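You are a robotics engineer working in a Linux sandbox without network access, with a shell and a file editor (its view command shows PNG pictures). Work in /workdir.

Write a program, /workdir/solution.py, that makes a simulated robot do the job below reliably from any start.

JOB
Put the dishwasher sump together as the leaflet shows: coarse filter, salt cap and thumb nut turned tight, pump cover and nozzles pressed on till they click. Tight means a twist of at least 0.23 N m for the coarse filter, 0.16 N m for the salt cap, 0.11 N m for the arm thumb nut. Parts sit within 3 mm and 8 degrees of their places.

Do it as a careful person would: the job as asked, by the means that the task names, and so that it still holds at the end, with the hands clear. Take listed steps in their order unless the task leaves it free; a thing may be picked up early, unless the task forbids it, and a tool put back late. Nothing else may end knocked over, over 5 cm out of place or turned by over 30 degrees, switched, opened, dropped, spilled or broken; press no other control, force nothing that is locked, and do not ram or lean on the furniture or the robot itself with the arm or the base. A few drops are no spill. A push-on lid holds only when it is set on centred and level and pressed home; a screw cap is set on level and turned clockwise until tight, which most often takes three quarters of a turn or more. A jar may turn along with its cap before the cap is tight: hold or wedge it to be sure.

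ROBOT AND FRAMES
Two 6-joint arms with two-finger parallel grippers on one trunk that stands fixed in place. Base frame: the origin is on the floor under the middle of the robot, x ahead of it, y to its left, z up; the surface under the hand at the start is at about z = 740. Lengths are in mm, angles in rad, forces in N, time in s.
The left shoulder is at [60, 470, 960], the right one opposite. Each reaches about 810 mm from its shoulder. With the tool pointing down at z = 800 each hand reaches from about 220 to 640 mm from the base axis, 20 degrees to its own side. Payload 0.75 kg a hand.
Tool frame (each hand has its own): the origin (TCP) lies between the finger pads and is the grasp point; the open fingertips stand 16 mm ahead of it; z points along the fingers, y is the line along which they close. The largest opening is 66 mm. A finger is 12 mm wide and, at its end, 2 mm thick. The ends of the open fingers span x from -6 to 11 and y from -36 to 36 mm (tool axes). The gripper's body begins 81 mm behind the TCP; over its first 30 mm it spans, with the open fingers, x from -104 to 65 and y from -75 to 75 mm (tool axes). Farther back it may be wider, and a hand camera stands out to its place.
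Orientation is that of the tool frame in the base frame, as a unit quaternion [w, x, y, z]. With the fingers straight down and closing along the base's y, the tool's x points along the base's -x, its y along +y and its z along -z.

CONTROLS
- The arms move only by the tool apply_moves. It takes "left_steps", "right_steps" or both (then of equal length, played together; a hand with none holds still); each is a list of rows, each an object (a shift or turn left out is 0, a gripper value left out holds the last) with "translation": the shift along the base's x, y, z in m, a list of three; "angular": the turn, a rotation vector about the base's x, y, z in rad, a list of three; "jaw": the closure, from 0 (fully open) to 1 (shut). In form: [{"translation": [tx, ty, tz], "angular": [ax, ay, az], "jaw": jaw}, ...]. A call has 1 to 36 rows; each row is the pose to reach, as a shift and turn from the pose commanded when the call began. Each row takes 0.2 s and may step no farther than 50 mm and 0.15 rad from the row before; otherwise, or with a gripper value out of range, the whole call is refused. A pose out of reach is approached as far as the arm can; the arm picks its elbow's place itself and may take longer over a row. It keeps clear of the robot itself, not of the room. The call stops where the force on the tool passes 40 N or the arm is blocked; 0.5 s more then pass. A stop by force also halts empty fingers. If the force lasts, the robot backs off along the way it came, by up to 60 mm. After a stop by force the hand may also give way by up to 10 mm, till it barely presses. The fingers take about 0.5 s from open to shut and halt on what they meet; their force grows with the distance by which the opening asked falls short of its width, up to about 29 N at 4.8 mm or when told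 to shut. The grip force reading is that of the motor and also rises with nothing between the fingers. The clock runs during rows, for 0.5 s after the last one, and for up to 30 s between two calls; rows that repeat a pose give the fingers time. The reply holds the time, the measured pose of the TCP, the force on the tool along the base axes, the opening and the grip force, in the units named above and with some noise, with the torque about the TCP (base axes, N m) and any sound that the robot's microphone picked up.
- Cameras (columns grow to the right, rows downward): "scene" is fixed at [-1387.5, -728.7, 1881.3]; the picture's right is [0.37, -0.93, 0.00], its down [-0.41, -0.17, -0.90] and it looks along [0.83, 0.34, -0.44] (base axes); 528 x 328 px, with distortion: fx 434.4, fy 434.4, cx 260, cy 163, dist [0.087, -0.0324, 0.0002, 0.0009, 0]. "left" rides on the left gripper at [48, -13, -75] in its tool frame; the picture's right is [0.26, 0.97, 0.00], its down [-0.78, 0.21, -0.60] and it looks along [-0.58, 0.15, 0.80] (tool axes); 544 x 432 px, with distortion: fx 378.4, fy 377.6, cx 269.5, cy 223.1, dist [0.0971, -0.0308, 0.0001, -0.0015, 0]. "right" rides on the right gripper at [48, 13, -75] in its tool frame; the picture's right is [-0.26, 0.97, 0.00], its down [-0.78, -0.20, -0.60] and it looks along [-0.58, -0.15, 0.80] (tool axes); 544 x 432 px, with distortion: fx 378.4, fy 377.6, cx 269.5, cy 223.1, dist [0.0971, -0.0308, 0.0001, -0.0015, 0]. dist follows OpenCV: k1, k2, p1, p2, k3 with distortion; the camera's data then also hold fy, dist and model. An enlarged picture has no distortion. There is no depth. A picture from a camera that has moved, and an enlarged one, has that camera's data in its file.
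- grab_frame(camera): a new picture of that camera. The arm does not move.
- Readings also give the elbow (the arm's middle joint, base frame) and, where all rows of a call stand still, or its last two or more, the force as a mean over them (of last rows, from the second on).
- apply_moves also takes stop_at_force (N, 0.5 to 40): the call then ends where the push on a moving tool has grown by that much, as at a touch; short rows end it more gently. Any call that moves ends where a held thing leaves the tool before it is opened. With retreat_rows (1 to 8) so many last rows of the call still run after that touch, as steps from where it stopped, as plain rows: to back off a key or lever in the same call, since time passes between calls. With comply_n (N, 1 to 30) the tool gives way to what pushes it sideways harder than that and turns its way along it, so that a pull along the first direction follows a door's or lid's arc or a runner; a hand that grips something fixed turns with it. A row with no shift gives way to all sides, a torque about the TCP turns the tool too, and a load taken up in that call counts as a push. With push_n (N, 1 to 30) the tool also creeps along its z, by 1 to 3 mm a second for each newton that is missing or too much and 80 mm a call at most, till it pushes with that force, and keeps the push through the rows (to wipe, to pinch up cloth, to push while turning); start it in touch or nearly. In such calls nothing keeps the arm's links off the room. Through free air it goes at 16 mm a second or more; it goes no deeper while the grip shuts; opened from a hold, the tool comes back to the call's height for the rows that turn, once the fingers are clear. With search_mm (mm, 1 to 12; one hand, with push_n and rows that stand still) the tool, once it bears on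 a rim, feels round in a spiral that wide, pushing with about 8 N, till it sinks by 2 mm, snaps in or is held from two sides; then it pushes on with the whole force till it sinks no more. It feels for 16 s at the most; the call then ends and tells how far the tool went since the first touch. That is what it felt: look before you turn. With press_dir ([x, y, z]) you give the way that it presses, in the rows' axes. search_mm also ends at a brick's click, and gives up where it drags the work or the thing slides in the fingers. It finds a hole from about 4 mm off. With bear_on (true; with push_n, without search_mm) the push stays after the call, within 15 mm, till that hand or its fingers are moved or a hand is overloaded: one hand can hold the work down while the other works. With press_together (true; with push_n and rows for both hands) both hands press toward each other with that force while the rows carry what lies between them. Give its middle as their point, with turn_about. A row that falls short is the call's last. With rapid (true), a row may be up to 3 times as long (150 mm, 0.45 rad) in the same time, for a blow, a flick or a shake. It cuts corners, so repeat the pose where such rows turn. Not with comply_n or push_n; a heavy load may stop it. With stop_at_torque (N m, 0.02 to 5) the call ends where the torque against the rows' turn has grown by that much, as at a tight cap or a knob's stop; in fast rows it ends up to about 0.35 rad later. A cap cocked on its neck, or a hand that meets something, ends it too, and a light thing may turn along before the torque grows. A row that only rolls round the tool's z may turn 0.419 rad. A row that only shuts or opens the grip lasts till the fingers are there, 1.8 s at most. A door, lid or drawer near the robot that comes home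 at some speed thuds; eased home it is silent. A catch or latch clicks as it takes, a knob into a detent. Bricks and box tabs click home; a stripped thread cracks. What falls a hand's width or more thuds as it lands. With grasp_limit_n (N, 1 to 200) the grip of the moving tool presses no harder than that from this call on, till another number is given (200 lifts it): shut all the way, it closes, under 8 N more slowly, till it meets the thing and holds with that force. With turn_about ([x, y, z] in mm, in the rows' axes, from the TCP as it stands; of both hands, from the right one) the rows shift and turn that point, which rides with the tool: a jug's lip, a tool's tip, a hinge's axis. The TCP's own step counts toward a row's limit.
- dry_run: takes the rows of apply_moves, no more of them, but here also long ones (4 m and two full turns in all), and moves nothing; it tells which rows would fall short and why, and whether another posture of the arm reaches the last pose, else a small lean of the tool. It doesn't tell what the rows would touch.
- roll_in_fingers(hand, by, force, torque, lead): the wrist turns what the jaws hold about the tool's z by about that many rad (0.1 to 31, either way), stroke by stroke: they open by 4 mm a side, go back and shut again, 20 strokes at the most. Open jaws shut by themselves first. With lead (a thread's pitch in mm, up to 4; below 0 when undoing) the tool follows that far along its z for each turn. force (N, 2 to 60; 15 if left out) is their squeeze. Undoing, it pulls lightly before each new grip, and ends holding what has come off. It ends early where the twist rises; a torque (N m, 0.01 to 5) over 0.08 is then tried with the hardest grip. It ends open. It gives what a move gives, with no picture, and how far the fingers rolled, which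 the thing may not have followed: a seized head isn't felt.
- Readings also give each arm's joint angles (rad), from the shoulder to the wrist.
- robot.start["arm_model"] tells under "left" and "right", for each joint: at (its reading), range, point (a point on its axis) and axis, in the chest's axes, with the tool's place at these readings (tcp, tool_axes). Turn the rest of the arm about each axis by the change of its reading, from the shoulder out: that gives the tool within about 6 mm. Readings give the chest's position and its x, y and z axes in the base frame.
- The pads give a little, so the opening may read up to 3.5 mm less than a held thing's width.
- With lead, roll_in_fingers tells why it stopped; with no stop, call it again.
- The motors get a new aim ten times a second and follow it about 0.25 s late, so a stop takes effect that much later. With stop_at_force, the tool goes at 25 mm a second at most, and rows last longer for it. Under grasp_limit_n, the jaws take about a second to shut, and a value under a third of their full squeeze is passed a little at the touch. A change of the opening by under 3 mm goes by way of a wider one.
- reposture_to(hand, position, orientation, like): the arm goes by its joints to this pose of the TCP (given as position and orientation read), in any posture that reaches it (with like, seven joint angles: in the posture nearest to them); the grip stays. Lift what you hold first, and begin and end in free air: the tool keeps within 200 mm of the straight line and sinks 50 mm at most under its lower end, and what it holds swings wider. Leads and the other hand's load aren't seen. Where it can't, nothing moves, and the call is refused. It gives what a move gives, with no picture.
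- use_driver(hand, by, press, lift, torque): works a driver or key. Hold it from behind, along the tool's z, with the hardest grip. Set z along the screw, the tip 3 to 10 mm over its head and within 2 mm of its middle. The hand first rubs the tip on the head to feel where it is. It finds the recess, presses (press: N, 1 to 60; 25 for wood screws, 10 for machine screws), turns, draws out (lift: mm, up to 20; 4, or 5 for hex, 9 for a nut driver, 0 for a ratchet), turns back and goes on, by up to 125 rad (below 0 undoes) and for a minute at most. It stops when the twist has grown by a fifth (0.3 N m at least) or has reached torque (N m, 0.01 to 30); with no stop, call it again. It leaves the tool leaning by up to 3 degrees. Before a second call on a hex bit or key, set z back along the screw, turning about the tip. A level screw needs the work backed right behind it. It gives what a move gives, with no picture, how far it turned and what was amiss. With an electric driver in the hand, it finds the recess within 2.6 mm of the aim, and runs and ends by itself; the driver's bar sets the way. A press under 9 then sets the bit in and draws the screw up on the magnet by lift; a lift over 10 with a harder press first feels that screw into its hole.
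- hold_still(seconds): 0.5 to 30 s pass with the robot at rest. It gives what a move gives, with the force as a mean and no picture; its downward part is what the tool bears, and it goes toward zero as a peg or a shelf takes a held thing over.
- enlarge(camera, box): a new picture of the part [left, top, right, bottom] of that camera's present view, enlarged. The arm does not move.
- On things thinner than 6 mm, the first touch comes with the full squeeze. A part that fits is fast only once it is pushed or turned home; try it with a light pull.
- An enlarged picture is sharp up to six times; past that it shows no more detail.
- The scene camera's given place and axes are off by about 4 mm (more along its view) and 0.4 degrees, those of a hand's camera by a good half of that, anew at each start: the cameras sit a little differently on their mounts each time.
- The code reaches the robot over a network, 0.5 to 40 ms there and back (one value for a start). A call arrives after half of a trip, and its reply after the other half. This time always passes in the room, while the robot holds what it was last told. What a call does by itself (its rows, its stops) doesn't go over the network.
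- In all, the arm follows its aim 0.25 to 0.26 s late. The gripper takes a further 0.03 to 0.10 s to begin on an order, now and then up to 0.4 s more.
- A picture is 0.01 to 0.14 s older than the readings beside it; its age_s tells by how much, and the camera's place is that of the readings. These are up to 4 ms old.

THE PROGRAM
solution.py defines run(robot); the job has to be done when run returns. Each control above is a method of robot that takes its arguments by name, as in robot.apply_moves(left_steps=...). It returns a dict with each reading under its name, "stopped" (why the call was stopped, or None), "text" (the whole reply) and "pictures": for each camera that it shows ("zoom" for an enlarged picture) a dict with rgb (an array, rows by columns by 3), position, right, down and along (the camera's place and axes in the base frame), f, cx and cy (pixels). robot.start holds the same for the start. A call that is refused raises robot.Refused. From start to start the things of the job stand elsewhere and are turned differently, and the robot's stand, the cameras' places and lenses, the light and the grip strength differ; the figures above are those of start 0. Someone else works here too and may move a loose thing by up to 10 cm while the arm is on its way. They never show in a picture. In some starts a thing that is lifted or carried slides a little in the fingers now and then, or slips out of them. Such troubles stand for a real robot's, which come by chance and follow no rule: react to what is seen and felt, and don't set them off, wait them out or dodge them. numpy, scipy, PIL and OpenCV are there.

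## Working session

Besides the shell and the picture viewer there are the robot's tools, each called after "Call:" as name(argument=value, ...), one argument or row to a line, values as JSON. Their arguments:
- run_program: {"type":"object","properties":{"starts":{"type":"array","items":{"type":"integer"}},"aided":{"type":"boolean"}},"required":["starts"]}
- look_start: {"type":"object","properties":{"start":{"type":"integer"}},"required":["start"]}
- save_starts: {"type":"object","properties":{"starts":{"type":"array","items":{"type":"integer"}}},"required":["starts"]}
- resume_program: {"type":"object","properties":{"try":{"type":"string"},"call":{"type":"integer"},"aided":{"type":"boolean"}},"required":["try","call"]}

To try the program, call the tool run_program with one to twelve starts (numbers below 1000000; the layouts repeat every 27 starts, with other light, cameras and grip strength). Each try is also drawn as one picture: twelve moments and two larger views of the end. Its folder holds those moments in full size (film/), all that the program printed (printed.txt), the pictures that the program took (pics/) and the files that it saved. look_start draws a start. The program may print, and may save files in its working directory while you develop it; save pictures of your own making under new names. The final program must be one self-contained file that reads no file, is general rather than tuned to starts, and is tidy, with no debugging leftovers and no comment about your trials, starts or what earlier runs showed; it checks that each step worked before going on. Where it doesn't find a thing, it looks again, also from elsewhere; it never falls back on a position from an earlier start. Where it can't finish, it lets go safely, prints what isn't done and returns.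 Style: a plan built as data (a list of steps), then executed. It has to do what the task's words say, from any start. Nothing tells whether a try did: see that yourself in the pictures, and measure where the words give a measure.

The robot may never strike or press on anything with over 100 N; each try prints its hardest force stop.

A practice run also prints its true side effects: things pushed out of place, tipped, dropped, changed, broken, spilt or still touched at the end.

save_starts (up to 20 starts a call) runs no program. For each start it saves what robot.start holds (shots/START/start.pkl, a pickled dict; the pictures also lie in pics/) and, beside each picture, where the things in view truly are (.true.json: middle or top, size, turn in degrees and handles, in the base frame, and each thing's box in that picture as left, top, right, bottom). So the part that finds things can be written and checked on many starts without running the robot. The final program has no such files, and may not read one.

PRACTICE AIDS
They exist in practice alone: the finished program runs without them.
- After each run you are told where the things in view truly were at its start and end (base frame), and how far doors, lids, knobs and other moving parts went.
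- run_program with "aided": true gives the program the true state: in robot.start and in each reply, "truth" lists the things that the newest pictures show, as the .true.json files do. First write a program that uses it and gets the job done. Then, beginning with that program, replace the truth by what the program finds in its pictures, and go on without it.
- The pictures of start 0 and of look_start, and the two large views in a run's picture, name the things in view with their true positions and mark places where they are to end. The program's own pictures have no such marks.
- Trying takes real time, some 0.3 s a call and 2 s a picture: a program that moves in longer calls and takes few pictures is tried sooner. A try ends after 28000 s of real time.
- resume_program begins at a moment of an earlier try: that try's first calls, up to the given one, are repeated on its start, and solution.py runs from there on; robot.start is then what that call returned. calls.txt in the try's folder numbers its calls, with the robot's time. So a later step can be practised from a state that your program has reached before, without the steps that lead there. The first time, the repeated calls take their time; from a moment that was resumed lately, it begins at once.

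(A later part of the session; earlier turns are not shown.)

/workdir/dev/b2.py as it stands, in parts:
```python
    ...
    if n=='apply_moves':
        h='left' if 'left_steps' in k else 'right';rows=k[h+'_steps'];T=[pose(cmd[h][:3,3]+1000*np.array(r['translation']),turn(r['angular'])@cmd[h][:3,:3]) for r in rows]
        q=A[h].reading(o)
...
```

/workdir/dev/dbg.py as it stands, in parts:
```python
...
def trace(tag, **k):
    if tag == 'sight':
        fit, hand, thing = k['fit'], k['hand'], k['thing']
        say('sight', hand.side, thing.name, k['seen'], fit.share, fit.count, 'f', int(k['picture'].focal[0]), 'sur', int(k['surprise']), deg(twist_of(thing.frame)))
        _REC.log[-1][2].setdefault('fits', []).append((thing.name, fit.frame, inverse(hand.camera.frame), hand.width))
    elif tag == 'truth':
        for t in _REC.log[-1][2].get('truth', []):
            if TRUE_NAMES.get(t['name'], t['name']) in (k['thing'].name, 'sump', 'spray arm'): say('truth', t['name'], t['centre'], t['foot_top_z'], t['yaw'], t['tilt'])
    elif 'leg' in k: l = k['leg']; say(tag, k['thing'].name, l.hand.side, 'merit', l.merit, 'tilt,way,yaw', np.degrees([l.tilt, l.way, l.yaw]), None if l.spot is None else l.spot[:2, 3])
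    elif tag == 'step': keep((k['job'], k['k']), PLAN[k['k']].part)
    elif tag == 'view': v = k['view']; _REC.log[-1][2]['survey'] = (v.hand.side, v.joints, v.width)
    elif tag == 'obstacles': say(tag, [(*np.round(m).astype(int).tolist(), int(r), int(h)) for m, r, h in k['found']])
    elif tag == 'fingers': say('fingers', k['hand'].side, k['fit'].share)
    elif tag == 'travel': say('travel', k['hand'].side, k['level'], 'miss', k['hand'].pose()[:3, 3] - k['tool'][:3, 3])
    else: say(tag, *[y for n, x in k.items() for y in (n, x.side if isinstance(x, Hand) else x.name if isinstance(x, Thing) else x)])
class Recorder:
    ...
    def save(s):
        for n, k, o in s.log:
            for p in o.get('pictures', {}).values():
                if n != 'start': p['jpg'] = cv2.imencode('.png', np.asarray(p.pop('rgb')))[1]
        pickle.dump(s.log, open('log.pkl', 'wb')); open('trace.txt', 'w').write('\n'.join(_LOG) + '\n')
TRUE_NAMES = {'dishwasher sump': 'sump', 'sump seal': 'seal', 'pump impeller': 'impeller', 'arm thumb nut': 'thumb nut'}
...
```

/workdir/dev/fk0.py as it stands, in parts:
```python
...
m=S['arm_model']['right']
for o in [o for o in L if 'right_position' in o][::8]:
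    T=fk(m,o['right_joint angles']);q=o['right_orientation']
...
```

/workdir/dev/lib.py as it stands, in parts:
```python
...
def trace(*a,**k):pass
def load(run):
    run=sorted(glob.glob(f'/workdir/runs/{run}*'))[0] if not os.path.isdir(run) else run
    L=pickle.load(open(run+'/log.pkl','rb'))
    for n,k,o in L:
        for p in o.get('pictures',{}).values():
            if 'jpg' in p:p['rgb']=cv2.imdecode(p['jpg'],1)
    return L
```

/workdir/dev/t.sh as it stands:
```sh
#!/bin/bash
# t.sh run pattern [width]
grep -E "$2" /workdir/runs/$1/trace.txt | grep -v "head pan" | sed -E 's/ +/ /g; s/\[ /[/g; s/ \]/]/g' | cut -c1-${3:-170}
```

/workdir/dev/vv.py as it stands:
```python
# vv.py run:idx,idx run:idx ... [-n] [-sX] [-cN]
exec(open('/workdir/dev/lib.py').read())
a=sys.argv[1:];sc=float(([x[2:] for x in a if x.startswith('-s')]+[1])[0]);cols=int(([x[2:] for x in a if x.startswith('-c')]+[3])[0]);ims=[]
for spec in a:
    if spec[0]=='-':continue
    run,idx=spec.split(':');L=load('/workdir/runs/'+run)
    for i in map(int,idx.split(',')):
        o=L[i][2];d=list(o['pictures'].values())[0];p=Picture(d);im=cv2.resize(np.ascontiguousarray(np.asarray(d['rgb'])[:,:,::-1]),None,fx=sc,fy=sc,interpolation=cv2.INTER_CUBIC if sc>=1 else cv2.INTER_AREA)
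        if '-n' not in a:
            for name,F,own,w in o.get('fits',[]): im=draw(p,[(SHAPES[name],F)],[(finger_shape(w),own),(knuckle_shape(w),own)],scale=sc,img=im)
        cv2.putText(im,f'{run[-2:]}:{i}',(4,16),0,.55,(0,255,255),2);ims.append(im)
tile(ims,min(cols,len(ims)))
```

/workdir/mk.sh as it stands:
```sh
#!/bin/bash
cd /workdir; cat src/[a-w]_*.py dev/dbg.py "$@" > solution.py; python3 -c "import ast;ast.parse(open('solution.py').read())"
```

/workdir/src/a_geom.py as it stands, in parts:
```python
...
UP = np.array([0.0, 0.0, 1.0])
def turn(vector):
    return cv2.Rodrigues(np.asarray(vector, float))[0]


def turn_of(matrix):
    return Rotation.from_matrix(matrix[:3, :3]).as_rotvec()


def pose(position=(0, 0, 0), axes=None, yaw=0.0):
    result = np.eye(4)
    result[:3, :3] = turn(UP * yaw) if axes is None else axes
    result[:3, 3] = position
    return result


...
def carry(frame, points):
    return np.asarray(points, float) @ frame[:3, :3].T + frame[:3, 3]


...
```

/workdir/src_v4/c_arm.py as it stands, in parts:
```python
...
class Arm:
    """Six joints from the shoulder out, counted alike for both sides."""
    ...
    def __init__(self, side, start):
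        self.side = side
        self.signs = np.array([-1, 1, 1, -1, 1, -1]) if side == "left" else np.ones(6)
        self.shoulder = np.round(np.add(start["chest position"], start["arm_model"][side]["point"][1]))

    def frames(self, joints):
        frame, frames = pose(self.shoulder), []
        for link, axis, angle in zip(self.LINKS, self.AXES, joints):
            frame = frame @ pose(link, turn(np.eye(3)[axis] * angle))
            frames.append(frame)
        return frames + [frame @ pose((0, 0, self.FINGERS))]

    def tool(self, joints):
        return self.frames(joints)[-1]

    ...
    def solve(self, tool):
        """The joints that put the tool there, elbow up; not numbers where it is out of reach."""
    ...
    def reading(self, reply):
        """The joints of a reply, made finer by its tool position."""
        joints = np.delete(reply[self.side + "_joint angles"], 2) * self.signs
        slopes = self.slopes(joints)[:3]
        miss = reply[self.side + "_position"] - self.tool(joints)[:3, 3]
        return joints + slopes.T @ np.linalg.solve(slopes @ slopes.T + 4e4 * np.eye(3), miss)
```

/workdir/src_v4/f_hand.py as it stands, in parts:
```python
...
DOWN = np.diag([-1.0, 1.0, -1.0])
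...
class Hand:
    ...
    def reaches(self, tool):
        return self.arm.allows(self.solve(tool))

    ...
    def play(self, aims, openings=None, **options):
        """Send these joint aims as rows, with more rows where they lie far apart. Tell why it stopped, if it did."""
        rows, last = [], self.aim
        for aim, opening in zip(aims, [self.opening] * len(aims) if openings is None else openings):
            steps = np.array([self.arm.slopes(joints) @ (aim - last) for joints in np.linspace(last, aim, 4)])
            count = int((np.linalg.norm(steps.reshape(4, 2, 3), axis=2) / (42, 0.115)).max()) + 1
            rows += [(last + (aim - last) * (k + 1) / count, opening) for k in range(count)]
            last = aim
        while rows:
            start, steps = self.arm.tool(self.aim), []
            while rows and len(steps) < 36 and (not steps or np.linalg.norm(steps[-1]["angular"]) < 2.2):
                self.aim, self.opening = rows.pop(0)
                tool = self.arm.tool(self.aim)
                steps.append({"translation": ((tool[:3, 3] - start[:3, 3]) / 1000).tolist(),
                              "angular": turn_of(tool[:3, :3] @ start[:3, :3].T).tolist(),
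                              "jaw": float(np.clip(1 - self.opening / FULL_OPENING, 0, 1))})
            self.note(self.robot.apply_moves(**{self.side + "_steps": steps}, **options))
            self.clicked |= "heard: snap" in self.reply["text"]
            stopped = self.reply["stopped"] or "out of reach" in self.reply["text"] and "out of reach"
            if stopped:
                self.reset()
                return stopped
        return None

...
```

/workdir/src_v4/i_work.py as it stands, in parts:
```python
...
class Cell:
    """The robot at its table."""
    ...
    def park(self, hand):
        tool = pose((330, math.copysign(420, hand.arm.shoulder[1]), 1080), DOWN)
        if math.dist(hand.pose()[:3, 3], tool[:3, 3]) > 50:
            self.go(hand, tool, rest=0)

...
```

View /workdir/m.png

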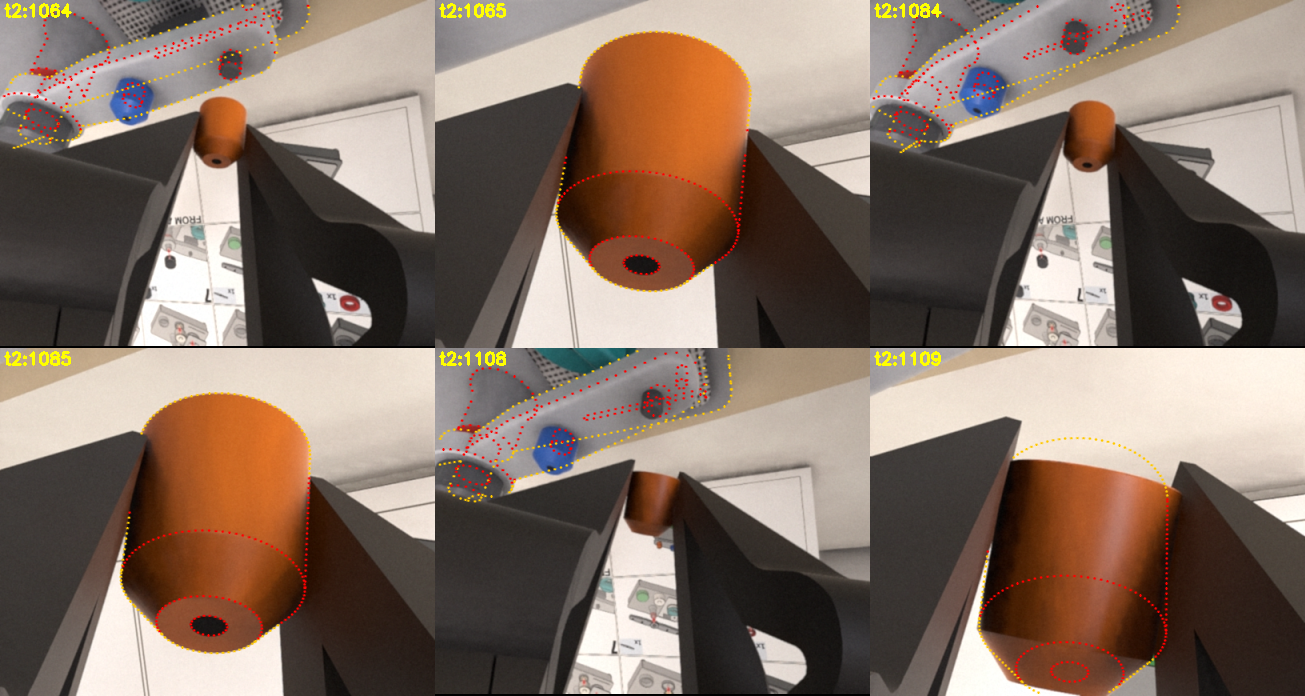

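```bash
cd /workdir; dev/t.sh 032_start8 "KEEP|route|entered|press|sight .* spray|sight .* sump|^.[0-9]*. enter |sink|seated" 150 | awk '/KEEP orange/{f=1} f' | sed 's/clicked False//; s/force/F/' | cut -c1-125 | head -48;  python3 dev/vv.py 032_start2:1064 -s2.2
```

```text
[1036] KEEP orange nozzle
[1038] sight right sump True 0.88 94 f 378 sur 24 [521.01 -50.06 0.14 0.01 -0.09 -92.61]
[1038] sight right spray arm True 0.70 202 f 378 sur 0 [9.73 33.86 92.96 0.1 -1.93 177.88]
[1038] route orange nozzle left merit -9.50 tilt,way,yaw [24. -60. -70.] None
[1051] sight left sump True 0.88 49 f 378 sur 7 [520.82 -50.12 0.14 0.01 -0.09 -92.74]
[1051] sight left spray arm True 0.74 207 f 378 sur 8 [9.69 34.04 92.94 -0.28 -2.66 177.71]
[1055] enter over 5.70 behind 0.00 F [5. -4.5 1.7] miss [-0.16 -0.28]
[1056] enter over 2.77 behind -0.43 F [-13. 11.4 -1.] miss [0.99 0.06]
[1057] enter over 0.95 behind 0.25 F [5.8 -5.4 2.7] miss [-0.18 0.41]
[1058] enter over 0.25 behind 2.05 F [-11.7 8.5 0.9] miss [0.98 -0.14]
[1059] enter over -1.09 behind 3.21 F [-13.3 10.6 0.3] miss [0.6 -0.04]
[1059] sink over 3.41 behind 0.00 F [-13.3 10.6 0.3] aside [0. 0.]
[1060] sink over 1.65 behind 1.74 F [4.3 -4.5 4.] aside [1.96 -0.25]
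[1061] sink over 0.28 behind 3.87 F [-8.5 6.2 3.5] aside [2.75 -0.45]
[1062] sink over -4.02 behind 3.07 F [-5. 4.3 4.3] aside [3.2 -0.61]
[1062] entered thing orange nozzle entered True entry 7 clicked True off [2.22 -1.15 -5.1 0.03 -0.28 0.17]
[1067] sight left sump True 0.85 86 f 378 sur 1 [520.73 -50.08 0.14 0.01 -0.09 -92.74]
[1067] sight left spray arm True 0.69 127 f 378 sur 3 [9.8 34.09 92.94 -0.35 -2.91 177.52]
[1068] seated thing orange nozzle free 0.79 off [0.23 -0.5 1.17 3.66 -1.07 0.03] home 0.79 felt True
[1068] KEEP orange nozzle
[1070] sight left sump True 0.78 49 f 378 sur 1 [520.68 -50.17 0.14 0.01 -0.09 -92.77]
[1070] sight left spray arm True 0.73 203 f 378 sur 0 [9.9 34.19 92.94 -0.61 -3.08 177.43]
[1070] route orange nozzle right merit -1.14 tilt,way,yaw [3. 40. -90.] None
[1084] sight right sump True 0.93 43 f 378 sur 2 [520.79 -50.19 0.13 0.01 -0.09 -92.8]
[1084] sight right spray arm True 0.64 154 f 378 sur 2 [9.94 34.18 92.92 -0.22 -2.98 177.87]
[1087] enter over 8.17 behind 0.00 F [-7.7 -4.7 0.2] miss [0.53 -0.07]
[1088] enter over 3.86 behind -1.81 F [-12.5 -6.9 -1.2] miss [0.9 0.8]
[1089] enter over 2.20 behind -0.97 F [-9.7 -5.8 1.4] miss [1.75 -0.68]
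[1090] enter over 1.51 behind 0.83 F [1.3 -1. 2.6] miss [-1.38 -0.82]
[1091] enter over -1.11 behind 0.72 F [-12.3 -7.9 0.3] miss [0.56 -0.29]
[1091] sink over 3.39 behind 0.00 F [-12.3 -7.9 0.3] aside [0. 0.]
[1092] sink over 1.14 behind 1.26 F [-11. -7.1 2.8] aside [-0.02 0.27]
[1093] sink over 0.68 behind 4.29 F [-1.3 -2.5 3.8] aside [1. -0.26]
[1094] sink over -2.13 behind 4.98 F [5.1 2.1 8.2] aside [2.4 -0.15]
[1094] entered thing orange nozzle entered True entry 7  off [1.7 0.31 -3.19 -0.44 -0.74 -0.16]
[1095] press  F [-3.9 -2.6 6.2] z 839.80
[1096] press clicked True F [-2.6 -2.2 10.5] z 837.72
[1101] sight right sump True 0.85 47 f 378 sur 2 [520.76 -50.16 0.13 0.02 -0.09 -92.73]
[1101] sight right spray arm True 0.60 123 f 378 sur 13 [9.67 34.05 92.9 -0.51 -3.12 177.11]
[1102] seated thing orange nozzle free 0.77 off [0.55 0.4 -0.48 -3.13 0.24 0.01] home 0.77 felt True
[1104] sight right sump True 0.94 80 f 378 sur 0 [520.75 -50.14 0.13 0.02 -0.09 -92.67]
[1104] sight right spray arm True 0.68 170 f 378 sur 0 [9.64 34.07 92.88 -0.06 -2.8 177.14]
```

View /workdir/m.png

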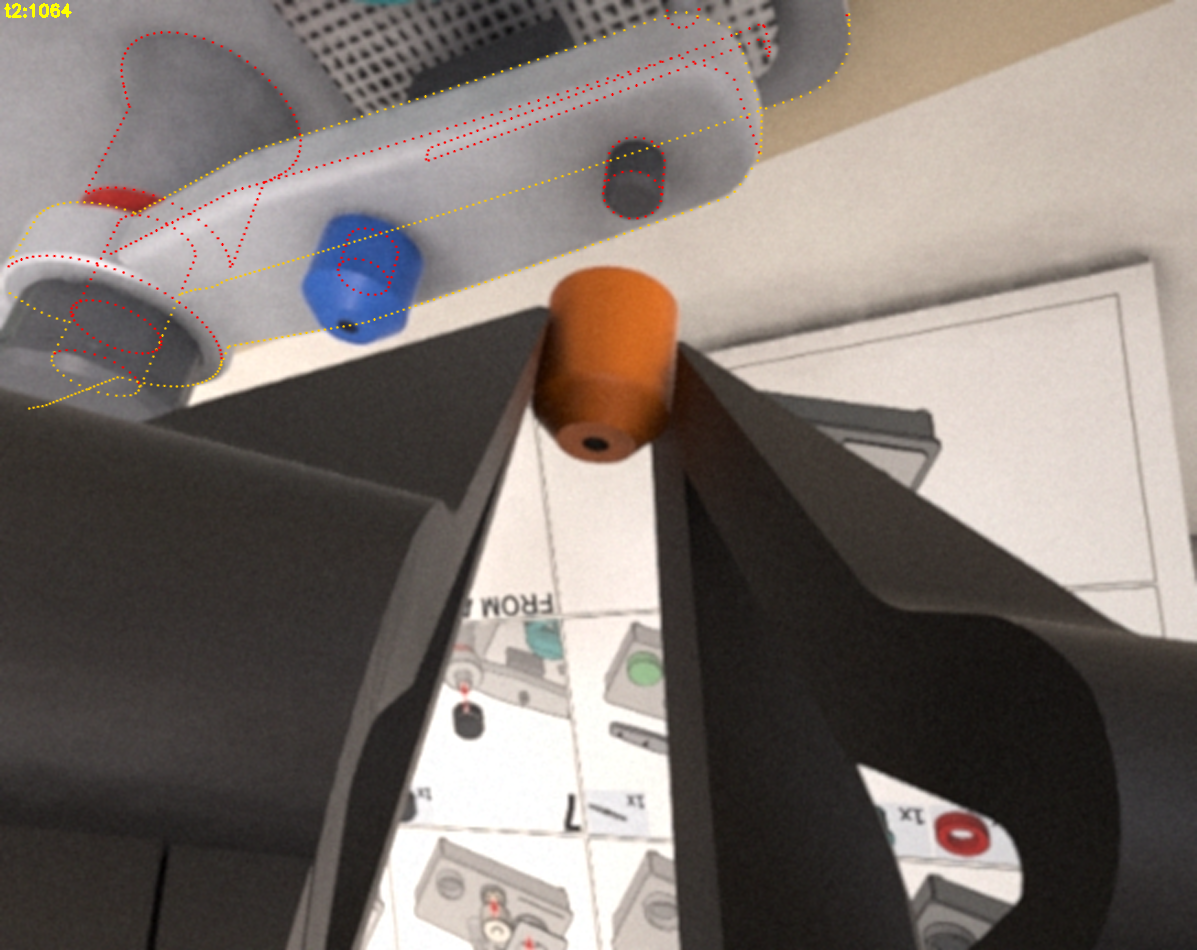

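```bash
cd /workdir; cat > /tmp/s1.py <<'EOF'
exec(open('/workdir/dev/lib.py').read())
L=load('032_start14')
for i in (528,529,531):
    n,k,o=L[i];print(i,n,o['time'],o['right_position'],o['right_width'],o['right_finger_force'])
for r in L[531][1]['right_steps'][:16]:print(np.round(np.array(r['translation'])*1000),np.round(r['angular'],2),end='|')
print()
for i in (537,555):print([ (t['centre'],t['tilt'],t['foot_top_z']) for t in L[i][2]['truth'] if 'coarse' in t['name']])
# trunk cases
import re
for f in sorted(glob.glob('/workdir/runs/0[23]*/trace.txt')):
    idx=[int(l[1:l.index(']')]) for l in open(f) if "robot's body" in l]
    if not idx: continue
    LL=pickle.load(open(f.replace('trace.txt','log.pkl'),'rb'))
    for i in idx[:2]:
        side='left' if 'left_steps' in LL[i][1] else 'right';arm=Arm(side,LL[0][2] if 'arm_model' in LL[0][2] else L[0][2]);j=arm.reading(LL[i][2]);fr=arm.frames(j)
        print(f[14:26],i,side,np.degrees(j).round(),[x[:3,3].round().tolist() for x in fr[2:]],'x',fr[-1][:3,0].round(2),'y',fr[-1][:3,1].round(2))
EOF
python3 /tmp/s1.py; python3 dev/vv.py 032_start14:530,537,555 -s0.8 -n
```

```text
528 apply_moves 823.0 [583.7, -266.8, 802.2] 50.8 20.6
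529 apply_moves 824.8 [585.5, -266.3, 827.4] 50.8 20.5
531 apply_moves 828.5 [532.2, -108.4, 913.4] 0.0 12.5
[2. 1. 0.] [ 0.01  0.   -0.03]|[2. 1. 6.] [-0.   -0.   -0.01]|[ 0.  0. 34.] [ 0.01  0.   -0.03]|[-2.  0. 62.] [ 0. -0.  0.]|[-4. -0. 90.] [ 0.01  0.   -0.02]|[-11.  33.  88.] [0.01 0.01 0.03]|[-20.  66.  85.] [0.   0.02 0.08]|[-32.  99.  81.] [-0.    0.02  0.13]|[-46. 131.  78.] [-0.    0.03  0.18]|[-63. 162.  74.] [-0.01  0.03  0.23]|[-82. 192.  70.] [-0.01  0.04  0.28]|[-103.  221.   66.] [-0.02  0.05  0.33]|[-104.  220.   34.] [-0.02  0.06  0.3 ]|[-104.  220.   34.] [-0.02  0.05  0.32]|[-104.  220.   34.] [-0.02  0.05  0.32]|[-104.  220.   34.] [-0.02  0.05  0.32]|
[([614.0, -253.0, 764.0], 81, [723.0, 805.0])]
[([614.0, -253.0, 764.0], 81, [723.0, 805.0])]
026_start4/t 552 left [-73.  48.  73.   2.  24.  -0.] [[137.0, 218.0, 1116.0], [187.0, 54.0, 1013.0], [213.0, -28.0, 962.0], [231.0, -85.0, 876.0], [248.0, -137.0, 798.0]] x [-0.22  0.79 -0.57] y [0.96 0.28 0.02]
026_start4/t 558 left [-73.  47.  73.   2.  25.   0.] [[134.0, 221.0, 1121.0], [184.0, 54.0, 1022.0], [209.0, -29.0, 973.0], [227.0, -86.0, 888.0], [244.0, -139.0, 810.0]] x [-0.21  0.79 -0.58] y [0.96 0.27 0.02]
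032_start11/ 451 left [-64.  32. 106. -20.  22.  51.] [[151.0, 282.0, 1184.0], [210.0, 161.0, 1036.0], [239.0, 100.0, 962.0], [244.0, 60.0, 866.0], [248.0, 24.0, 778.0]] x [ 0.14  0.92 -0.37] y [ 0.99 -0.12  0.09]
032_start11/ 455 left [-64.  32. 106. -19.  22.  51.] [[151.0, 282.0, 1184.0], [210.0, 161.0, 1036.0], [240.0, 100.0, 963.0], [244.0, 60.0, 866.0], [249.0, 24.0, 778.0]] x [ 0.15  0.92 -0.37] y [ 0.99 -0.12  0.1 ]
032_start6/t 614 left [-62.  27. 117. -10.  17.  19.] [[149.0, 304.0, 1201.0], [205.0, 200.0, 1040.0], [233.0, 148.0, 959.0], [244.0, 115.0, 860.0], [255.0, 85.0, 771.0]] x [-0.28  0.9  -0.33] y [0.95 0.3  0.01]
032_start6/t 620 left [-62.  27. 117. -10.  17.  19.] [[149.0, 305.0, 1202.0], [204.0, 201.0, 1040.0], [232.0, 149.0, 959.0], [244.0, 116.0, 861.0], [255.0, 86.0, 771.0]] x [-0.28  0.9  -0.33] y [0.95 0.31 0.01]
```

View /workdir/runs/032_start14/film.png

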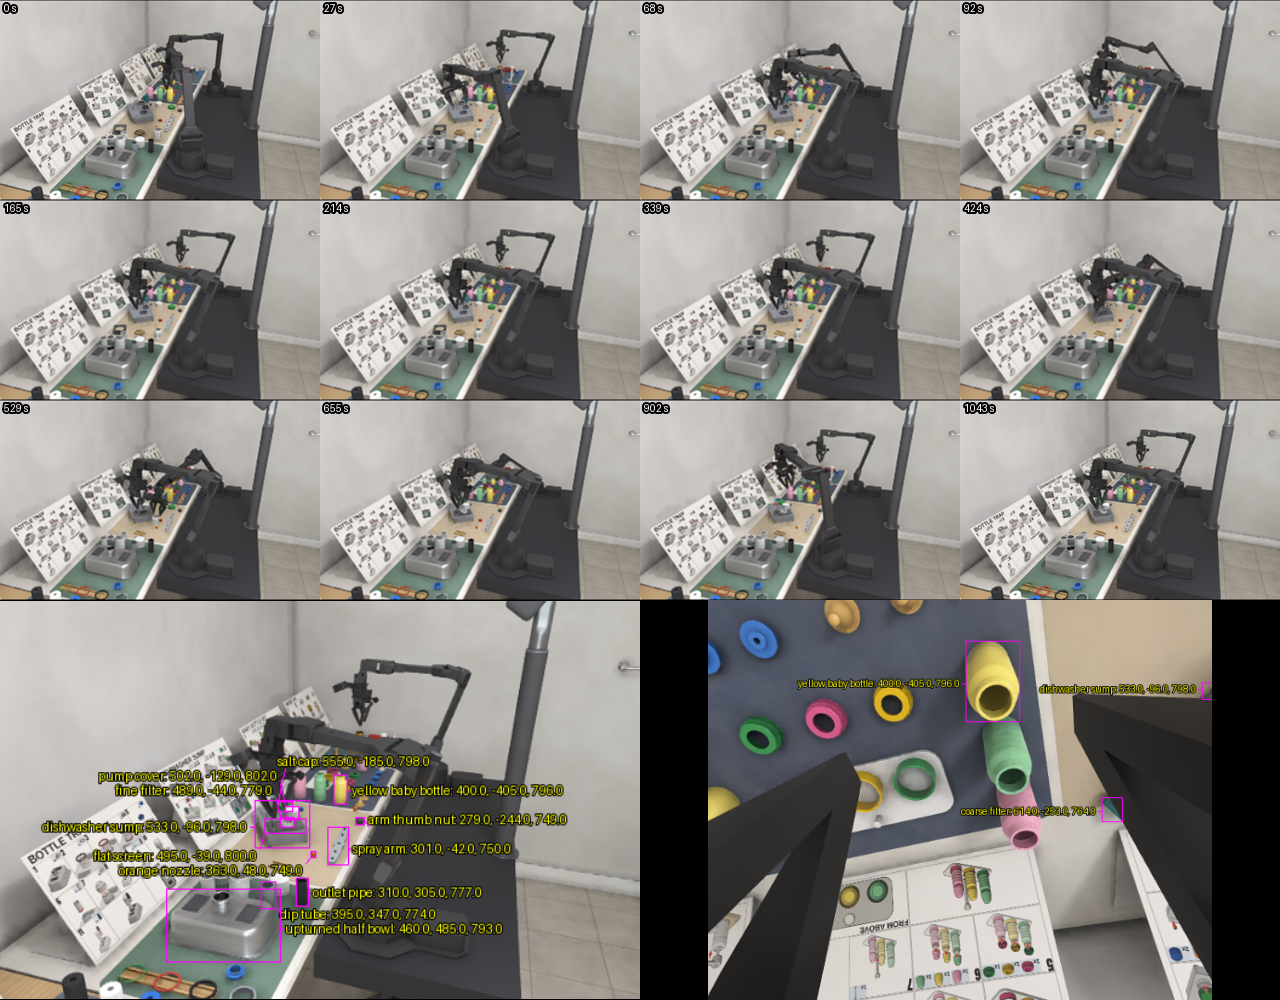

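```bash
cd /workdir; cat > dev/zd.py <<'EOF'

def run(robot):
    r = Recorder(robot); c = Cell(r); out = []
    for hand, s in zip(c.hands, (1, -1)):
        if s < 0: break
        c.park(c.hands[1])
        start = hand.arm.tool(hand.aim)
        for y, z, way, tilt, jaw in itertools.product((-100, 60, 200, 330), (760, 830, 930), (-90, -45, 0), (0, 25), (0.5,)):
            axes = turn(UP * math.radians(way)) @ turn((0, -math.radians(tilt), 0)) @ DOWN
            tools = [pose((x, y, z), axes) for x in np.arange(290, 145, -4.1)]
            ok = [hand.reaches(t) for t in tools]
            if not ok[0]: continue
            rows = [{"translation": ((t[:3, 3] - start[:3, 3]) / 1000).tolist(), "angular": turn_of(t[:3, :3] @ start[:3, :3].T).tolist(), "jaw": jaw} for t in tools]
            try: txt = robot.dry_run(left_steps=rows)['text']
            except robot.Refused as e: txt = 'REF ' + str(e)
            out.append(((y, z, way, tilt), tools, txt))
    pickle.dump(out, open('dry.pkl', 'wb')); print(len(out), out[3][2][:600])
EOF
./mk.sh dev/zd.py
```

```text
(no output)
```

Call:
run_program(
  starts=[6],
  aided=true,
)

```text
start 6: the program ran to its end; ended at 8 s after 64 calls; force stops 0; side effects: none; picture: runs/033_start6/film.png
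truly, at the start (base frame, mm): dishwasher sump middle [545.0, 102.0, 798.0], turned -99.0 degrees; sump seal middle [402.0, 295.0, 751.0], turned -86.0 degrees; flat screen middle [538.0, 298.0, 750.0], turned -88.0 degrees; fine filter middle [323.0, 272.0, 769.0], turned -86.0 degrees; pump impeller middle [375.0, 70.0, 753.0], turned -121.0 degrees; bearing ring middle [377.0, 199.0, 744.0], turned -22.0 degrees; spray arm middle [310.0, 95.0, 750.0], turned -90.0 degrees; coarse filter middle [571.0, -119.0, 773.0], turned 4.0 degrees; pump cover middle [491.0, -85.0, 756.0], turned -27.0 degrees; salt cap middle [331.0, -113.0, 750.0], turned 119.0 degrees; arm thumb nut middle [253.0, 81.0, 749.0], turned -82.0 degrees; blue nozzle middle [377.0, 141.0, 747.0], turned -101.0 degrees; orange nozzle middle [401.0, 15.0, 749.0], turned -132.0 degrees; trap cup middle [393.0, 417.0, 764.0], turned -90.0 degrees; yellow baby bottle middle [400.0, -255.0, 796.0], turned -90.0 degrees; seal rest middle [402.0, 295.0, 744.0], turned -86.0 degrees
truly, at the end (base frame, mm): dishwasher sump middle [545.0, 102.0, 798.0], turned -99.0 degrees; sump seal middle [402.0, 295.0, 751.0], turned -86.0 degrees; flat screen middle [538.0, 298.0, 750.0], turned -88.0 degrees; fine filter middle [323.0, 272.0, 769.0], turned -86.0 degrees; pump impeller middle [375.0, 70.0, 753.0], turned -121.0 degrees; bearing ring middle [377.0, 199.0, 744.0], turned -22.0 degrees; spray arm middle [310.0, 95.0, 750.0], turned -90.0 degrees; coarse filter middle [571.0, -119.0, 773.0], turned 4.0 degrees; pump cover middle [491.0, -85.0, 756.0], turned -27.0 degrees; salt cap middle [331.0, -113.0, 750.0], turned 119.0 degrees; arm thumb nut middle [253.0, 81.0, 749.0], turned -82.0 degrees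; trap cup middle [393.0, 417.0, 764.0], turned -90.0 degrees; seal rest middle [402.0, 295.0, 744.0], turned -86.0 degrees; bottle teat middle [315.0, -386.0, 758.0], turned -90.0 degrees; outlet pipe middle [310.0, 455.0, 777.0], turned -90.0 degrees; vent insert middle [315.0, -475.0, 749.0], turned -90.0 degrees
61 left hand would fall short: row 18, 19, 20, 21, 22, 23, 24, 25, 26, 27, 28, 29, 30, 31, 32, 33, 34, 35, 36 (row 18: the arm would meet the robot's body; short by 4.0 mm and 0.0 rad; no clear posture reaches the last pose from here)
```

```bash
cd /workdir; cat > /tmp/s2.py <<'EOF'
exec(open('/workdir/dev/lib.py').read())
import re
D=pickle.load(open('runs/033_start6/dry.pkl','rb'));arm=Arm('left',pickle.load(open('shots/6/start.pkl','rb')))
for key,tools,txt in D:
    m=re.search(r"\(row (\d+): ([^;]*); short by ([\d.]+)",txt)
    if not m or 'body' not in m.group(2): continue
    t=tools[int(m.group(1))-1].copy();t[0,3]+=float(m.group(3));fr=arm.frames(arm.solve(t))
    P=carry(t,[(0,75,-88),(0,-75,-88),(-104,0,-110),(65,-13,-80)]);k=P[:,0].argmin()
    print(key,'x',round(t[0,3]),'low',k,P[k].round().astype(int),'wr',fr[4][:3,3].round().astype(int),'fa',fr[3][:3,3].round().astype(int))
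EOF
python3 /tmp/s2.py
```

```text
(-100, 760, -90, 25) x 253 low 1 [178 -63 840] wr [253 -16 941] fa [222  63 995]
(-100, 760, -45, 25) x 267 low 1 [ 188 -127  840] wr [208 -40 941] fa [184  42 993]
(-100, 760, 0, 25) x 272 low 3 [ 180 -113  805] wr [ 188 -100  941] fa [167  -7 971]
(-100, 830, -90, 25) x 224 low 1 [149 -63 910] wr [ 224  -16 1011] fa [ 196   69 1055]
(-100, 830, -45, 25) x 223 low 1 [ 144 -127  910] wr [ 164  -40 1011] fa [ 146   48 1053]
(-100, 830, 0, 25) x 196 low 3 [ 103 -113  875] wr [ 111 -100 1011] fa [ 103   -3 1034]
(60, 760, -90, 0) x 252 low 1 [177  60 848] wr [252  60 960] fa [ 221  127 1027]
(60, 760, -90, 25) x 253 low 1 [178  97 840] wr [253 144 941] fa [ 224  194 1023]
(60, 760, -45, 0) x 241 low 3 [186  97 840] wr [241  60 960] fa [ 211  127 1028]
(60, 760, -45, 25) x 268 low 1 [189  33 840] wr [209 120 941] fa [ 186  173 1022]
(60, 760, 0, 0) x 237 low 3 [172  47 840] wr [237  60 960] fa [ 208  127 1028]
(60, 760, 0, 25) x 271 low 3 [179  47 805] wr [187  60 941] fa [ 167  124 1015]
(60, 830, -90, 0) x 222 low 1 [147  60 918] wr [ 222   60 1030] fa [ 192  137 1086]
(60, 830, -90, 25) x 224 low 1 [149  97 910] wr [ 224  144 1011] fa [ 193  207 1082]
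(60, 830, -45, 0) x 217 low 3 [162  97 910] wr [ 217   60 1030] fa [ 188  137 1086]
(60, 830, -45, 25) x 222 low 1 [143  33 910] wr [ 163  120 1011] fa [ 143  187 1082]
(60, 830, 0, 0) x 190 low 3 [125  47 910] wr [ 190   60 1030] fa [ 166  138 1088]
(60, 830, 0, 25) x 196 low 3 [103  47 875] wr [ 111   60 1011] fa [ 102  136 1075]
(200, 760, -90, 0) x 252 low 1 [177 200 848] wr [252 200 960] fa [ 221  243 1044]
(200, 760, -90, 25) x 253 low 1 [178 237 840] wr [253 284 941] fa [ 227  309 1034]
(200, 760, -45, 0) x 241 low 3 [186 237 840] wr [241 200 960] fa [ 212  243 1045]
(200, 760, 0, 0) x 237 low 3 [172 187 840] wr [237 200 960] fa [ 208  243 1045]
(200, 760, 0, 25) x 271 low 3 [179 187 805] wr [187 200 941] fa [ 169  238 1032]
(200, 830, -90, 0) x 222 low 1 [147 200 918] wr [ 222  200 1030] fa [ 187  259 1102]
(200, 830, -90, 25) x 224 low 1 [149 237 910] wr [ 224  284 1011] fa [ 186  327 1093]
(200, 830, -45, 0) x 217 low 3 [162 237 910] wr [ 217  200 1030] fa [ 182  260 1102]
(200, 830, -45, 25) x 224 low 1 [145 173 910] wr [ 165  260 1011] fa [ 140  310 1094]
(200, 830, 0, 0) x 191 low 3 [126 187 910] wr [ 191  200 1030] fa [ 162  261 1103]
(200, 830, 0, 25) x 196 low 3 [103 187 875] wr [ 111  200 1011] fa [ 100  259 1091]
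(330, 760, -90, 0) x 252 low 1 [177 330 848] wr [252 330 960] fa [ 222  352 1053]
(330, 760, -90, 25) x 253 low 1 [178 367 840] wr [253 414 941] fa [ 232  420 1039]
(330, 760, -45, 0) x 241 low 3 [186 367 840] wr [241 330 960] fa [ 213  352 1053]
(330, 760, 0, 0) x 237 low 3 [172 317 840] wr [237 330 960] fa [ 209  352 1053]
(330, 760, 0, 25) x 271 low 3 [179 317 805] wr [187 330 941] fa [ 174  344 1039]
(330, 830, -90, 0) x 222 low 1 [147 330 918] wr [ 222  330 1030] fa [ 175  371 1108]
(330, 830, -90, 25) x 224 low 1 [149 367 910] wr [ 224  414 1011] fa [ 174  431 1096]
(330, 830, -45, 0) x 217 low 3 [162 367 910] wr [ 217  330 1030] fa [ 171  371 1108]
(330, 830, -45, 25) x 224 low 1 [145 303 910] wr [ 165  390 1011] fa [ 122  422 1096]
(330, 830, 0, 0) x 191 low 3 [126 317 910] wr [ 191  330 1030] fa [ 149  375 1108]
(330, 830, 0, 25) x 196 low 3 [103 317 875] wr [ 111  330 1011] fa [  93  380 1096]
```

```bash
cd /workdir; for p in "pump cover" "blue nozzle" impeller seal "fine filter" "flat screen" "bearing ring" "spray arm" "salt cap" "coarse filter" "thumb nut"; do echo -n "$p: "; for r in runs/03[02]_* runs/02[789]*; do grep -h "entered thing $p" $r/trace.txt | sed -E 's/.*entered (True|False) entry.*clicked (.).*off \[ *([-0-9.]+) +([-0-9.]+) +([-0-9.]+).*/\1 \2 \5/' | awk '{printf "%s%.1f%s ", ($1=="True"?"":"X"), $3, ($2=="T"?"c":"")}' | cut -c1-60 | tr -d '\n'; echo -n "|"; done; echo; done; grep -h "seated" runs/032_*/trace.txt | sed -E 's/ +/ /g' | awk '{n=$4; for(i=1;i<=NF;i++){if($i=="free")f=$(i+1); if($i=="home")h=$(i+1)}; a[n]=a[n]" "f"/"h} END{for(k in a)print k,a[k]}'
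```

```text
pump cover: 0.5c ||0.3c |0.4c |-0.0c |0.7c ||0.4c |-0.0c |0.4c |-0.1c ||||
blue nozzle: -1.2c X5.5 X5.6 -1.2c ||-0.5 ||||||-0.0 -0.9 ||0.3 -0.5 ||||
impeller: 0.5 ||0.2 |0.9 |X16.4 X15.9 X16.4 X15.7 1.2 |-0.3 |2.0 X15.6 X16.2 0.2 |0.8 |0.1 |1.8 |X15.5 1.6 ||||
seal: 4.1 4.2 4.6 4.1 |2.7 |0.8 |0.5 |1.6 |1.3 |3.0 |3.0 |0.6 |1.3 |2.6 ||||
fine filter: -0.9 ||-0.8 |-0.9 |-0.4 |0.2 ||-1.6 |0.3 |-0.0 |0.8 ||||
flat screen: -0.4 ||-1.4 |-1.3 |-1.1 |-0.7 |-1.2 |0.3 -1.8 -2.2 |-1.4 |-1.1 |-1.1 ||||
bearing ring: -1.1 ||0.8 |-0.5 |0.4 |||-1.7 |-0.2 |-0.2 |-0.9 ||||
spray arm: -0.6 ||X22.8 -0.2 |-0.6 |-0.9 ||||-0.4 |0.0 |-0.2 ||||
salt cap: -1.1 ||-0.6 |-0.5 |0.0 |-0.2 ||-0.4 |-0.2 |0.1 |-0.2 ||||
coarse filter: 1.1 ||0.6 |1.1 |0.3 ||||0.0 |0.9 |X40.4 X39.9 0.3 ||||
thumb nut: 0.4 ||1.1 |0.3 |0.8 ||||0.3 ||0.3 ||||
orange  0.79/0.79 0.77/0.77
flat  0.75/0.68 0.80/0.50 0.81/0.58 0.82/0.60 0.78/0.74 0.74/0.74 0.72/0.55 0.75/0.64
coarse  0.48/0.50 0.58/0.60 0.65/0.63
pump  0.68/0.68 0.61/0.61 0.70/0.70 0.67/0.67 0.73/0.73
thumb  0.60/0.60 0.54/0.54
spray  0.89/0.88 0.83/0.84 0.88/0.88
bearing  0.60/0.60 0.70/0.64 0.61/0.60 0.64/0.54
salt  0.57/0.56 0.59/0.60 0.67/0.67 0.53/0.53 0.63/0.63
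seal  1.00/1.00 0.82/0.88 1.00/0.99 0.81/0.81 1.00/1.00 0.99/1.00
fine  0.85/0.97 0.91/0.91 0.87/0.87 0.92/0.93 0.93/0.92
impeller  0.78/0.78 0.78/0.78 0.84/0.82 0.80/0.80 0.81/0.79 0.83/0.80
blue  0.79/0.79 0.64/0.64 0.79/0.80 0.76/0.77
```

```bash
cd /workdir && wc -l src/*.py dev/dbg.py dev/z0.py && cat mk.sh && cat dev/dbg.py dev/z0.py dev/ed.py
```

```text
   201 src/a_geom.py
   175 src/b_view.py
    57 src/c_arm.py
    95 src/d_parts.py
    92 src/e_world.py
   214 src/f_hand.py
   134 src/g_eyes.py
    62 src/h_room.py
   117 src/i_work.py
   140 src/j_route.py
   199 src/k_skills.py
   282 src/l_find.py
   254 src/w_plan.py
    72 dev/dbg.py
     9 dev/z0.py
  2103 total
#!/bin/bash
cd /workdir; cat src/[a-w]_*.py dev/dbg.py "$@" > solution.py; python3 -c "import ast;ast.parse(open('solution.py').read())"

import pickle, time as _time
_T0 = _time.time(); _PICS = []
def _draw(pic, things, scale=1.5):
    im = cv2.resize(np.clip(pic.rgb, 0, 255).astype(np.uint8)[:, :, ::-1], None, fx=scale, fy=scale, interpolation=cv2.INTER_CUBIC)
    for k, (sh, fr) in enumerate(things):
        o = Outline(pic, sh, fr, [t for j, t in enumerate(things) if j != k], spacing=4)
        if len(o.points):
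            for u in (o.pixels() + .5) * scale - .5: cv2.circle(im, tuple(np.round(u * 8).astype(int)), 5, (0, 0, 255) if k else (255, 0, 255), -1, cv2.LINE_AA, 3)
    return im
_LOG = []
def say(*a):
    line = ' '.join(np.array2string(x, precision=2, suppress_small=True, max_line_width=300) if isinstance(x, np.ndarray) else f'{x:.2f}' if isinstance(x, float) else str(x) for x in a)
    _LOG.append(f'[{len(_REC.log) - 1}] ' + line)
def deg(t): return np.asarray(t) * [1, 1, 1, 57.3, 57.3, 57.3]
def trace(tag, **k):
    if tag == 'sight':
        fit, hand, thing = k['fit'], k['hand'], k['thing']
        say('sight', hand.side, thing.name, k['seen'], fit.share, fit.count, 'f', int(k['picture'].focal[0]), 'sur', int(k['surprise']), deg(twist_of(thing.frame)))
        _REC.log[-1][2].setdefault('fits', []).append((thing.name, fit.frame, inverse(hand.camera.frame), hand.width))
    elif tag == 'truth':
        for t in _REC.log[-1][2].get('truth', []):
            if TRUE_NAMES.get(t['name'], t['name']) in (k['thing'].name, 'sump', 'spray arm'): say('truth', t['name'], t['centre'], t['foot_top_z'], t['yaw'], t['tilt'])
    elif 'leg' in k: l = k['leg']; say(tag, k['thing'].name, l.hand.side, 'merit', l.merit, 'tilt,way,yaw', np.degrees([l.tilt, l.way, l.yaw]), None if l.spot is None else l.spot[:2, 3])
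    elif tag == 'step': keep((k['job'], k['k']), PLAN[k['k']].part)
    elif tag == 'view': v = k['view']; _REC.log[-1][2]['survey'] = (v.hand.side, v.joints, v.width)
    elif tag == 'obstacles': say(tag, [(*np.round(m).astype(int).tolist(), int(r), int(h)) for m, r, h in k['found']])
    elif tag == 'fingers': say('fingers', k['hand'].side, k['fit'].share)
    elif tag == 'travel': say('travel', k['hand'].side, k['level'], 'miss', k['hand'].pose()[:3, 3] - k['tool'][:3, 3])
    else: say(tag, *[y for n, x in k.items() for y in (n, x.side if isinstance(x, Hand) else x.name if isinstance(x, Thing) else x)])
class Recorder:
    def __init__(s, robot):
        global _REC
        s._r, s.start, s.Refused, s.log = robot, robot.start, robot.Refused, [('start', {}, robot.start)]; _REC = s
    def __getattr__(s, name):
        if name.startswith('__'): raise AttributeError(name)
        def call(**kw):
            out = getattr(s._r, name)(**kw); s.log.append((name, kw, dict(out)))
            if 'left_width' in out:
                for line in out['text'].split('\n'):
                    if not line.startswith(('time', 'left_', 'right_', 'left joints', 'right joints', 'chest', 'head pan', 'stops so', 'stopped in', 'heard: snap')): say('TEXT', line)
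            if out.get('stopped'): say('STOPPED', out['stopped'])
            return out
        return call
    def save(s):
        for n, k, o in s.log:
            for p in o.get('pictures', {}).values():
                if n != 'start': p['jpg'] = cv2.imencode('.png', np.asarray(p.pop('rgb')))[1]
        pickle.dump(s.log, open('log.pkl', 'wb')); open('trace.txt', 'w').write('\n'.join(_LOG) + '\n')
TRUE_NAMES = {'dishwasher sump': 'sump', 'sump seal': 'seal', 'pump impeller': 'impeller', 'arm thumb nut': 'thumb nut'}
def from_truth(cell, truth):
    for t in truth:
        name = TRUE_NAMES.get(t['name'], t['name']); c = np.array([*t['centre'][:2], t['foot_top_z'][0] - 740])
        if name in SHAPES:
            if not any(x.name == name and ('nozzle' not in name or math.dist(x.frame[:3, 3], c) < 20) for x in cell.eyes.things):
                cell.eyes.things.append(Thing(cell.world, name, cell.eyes.table, pose(c, yaw=math.radians(t['yaw'])), [4, 4, 0.05, 0.001, 0.001, 0.03]))
        else:
            g = np.mgrid[-.5:.5:60j, -.5:.5:60j, :1].reshape(3, -1).T * t['size']; p = carry(pose(c, yaw=math.radians(t['yaw'])), g)
            np.maximum.at(cell.fixed, Room.cells(p), np.float32(t['foot_top_z'][1]))

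class _P(pickle.Pickler):
    def persistent_id(s, o):
        if isinstance(o, Recorder): return 'robot'
        if isinstance(o, type) and o.__module__ == Cell.__module__: return o.__name__
class _U(pickle.Unpickler):
    def persistent_load(s, k): return _REC if k == 'robot' else globals()[k]
def keep(obj, tag=''):
    n = len(_REC.log) - 1; say('KEEP', tag)
    with open(f'state_{n}.pkl', 'wb') as f: _P(f, 2).dump(obj)
def resume(run, n):
    import glob
    return _U(open(glob.glob(f'/workdir/runs/{run}*/state_{n}.pkl')[0], 'rb')).load()

_run = run
def run(robot):
    r = Recorder(robot)
    try: _run(r)
    except Exception:
        import traceback; say(traceback.format_exc()); print(traceback.format_exc()[-300:])
    print('calls', len(r.log), 'troubles', [l.split('what ')[-1] for l in _LOG if 'TROUBLE' in l])
    r.save()
def sub(path, old, new):
    s=open(path).read(); assert s.count(old)==1,(path,old[:60],s.count(old)); open(path,'w').write(s.replace(old,new))
def between(path, a, b, new):
    s=open(path).read(); i=s.index(a); j=s.index(b,i) if b else len(s); open(path,'w').write(s[:i]+new+s[j:])
```

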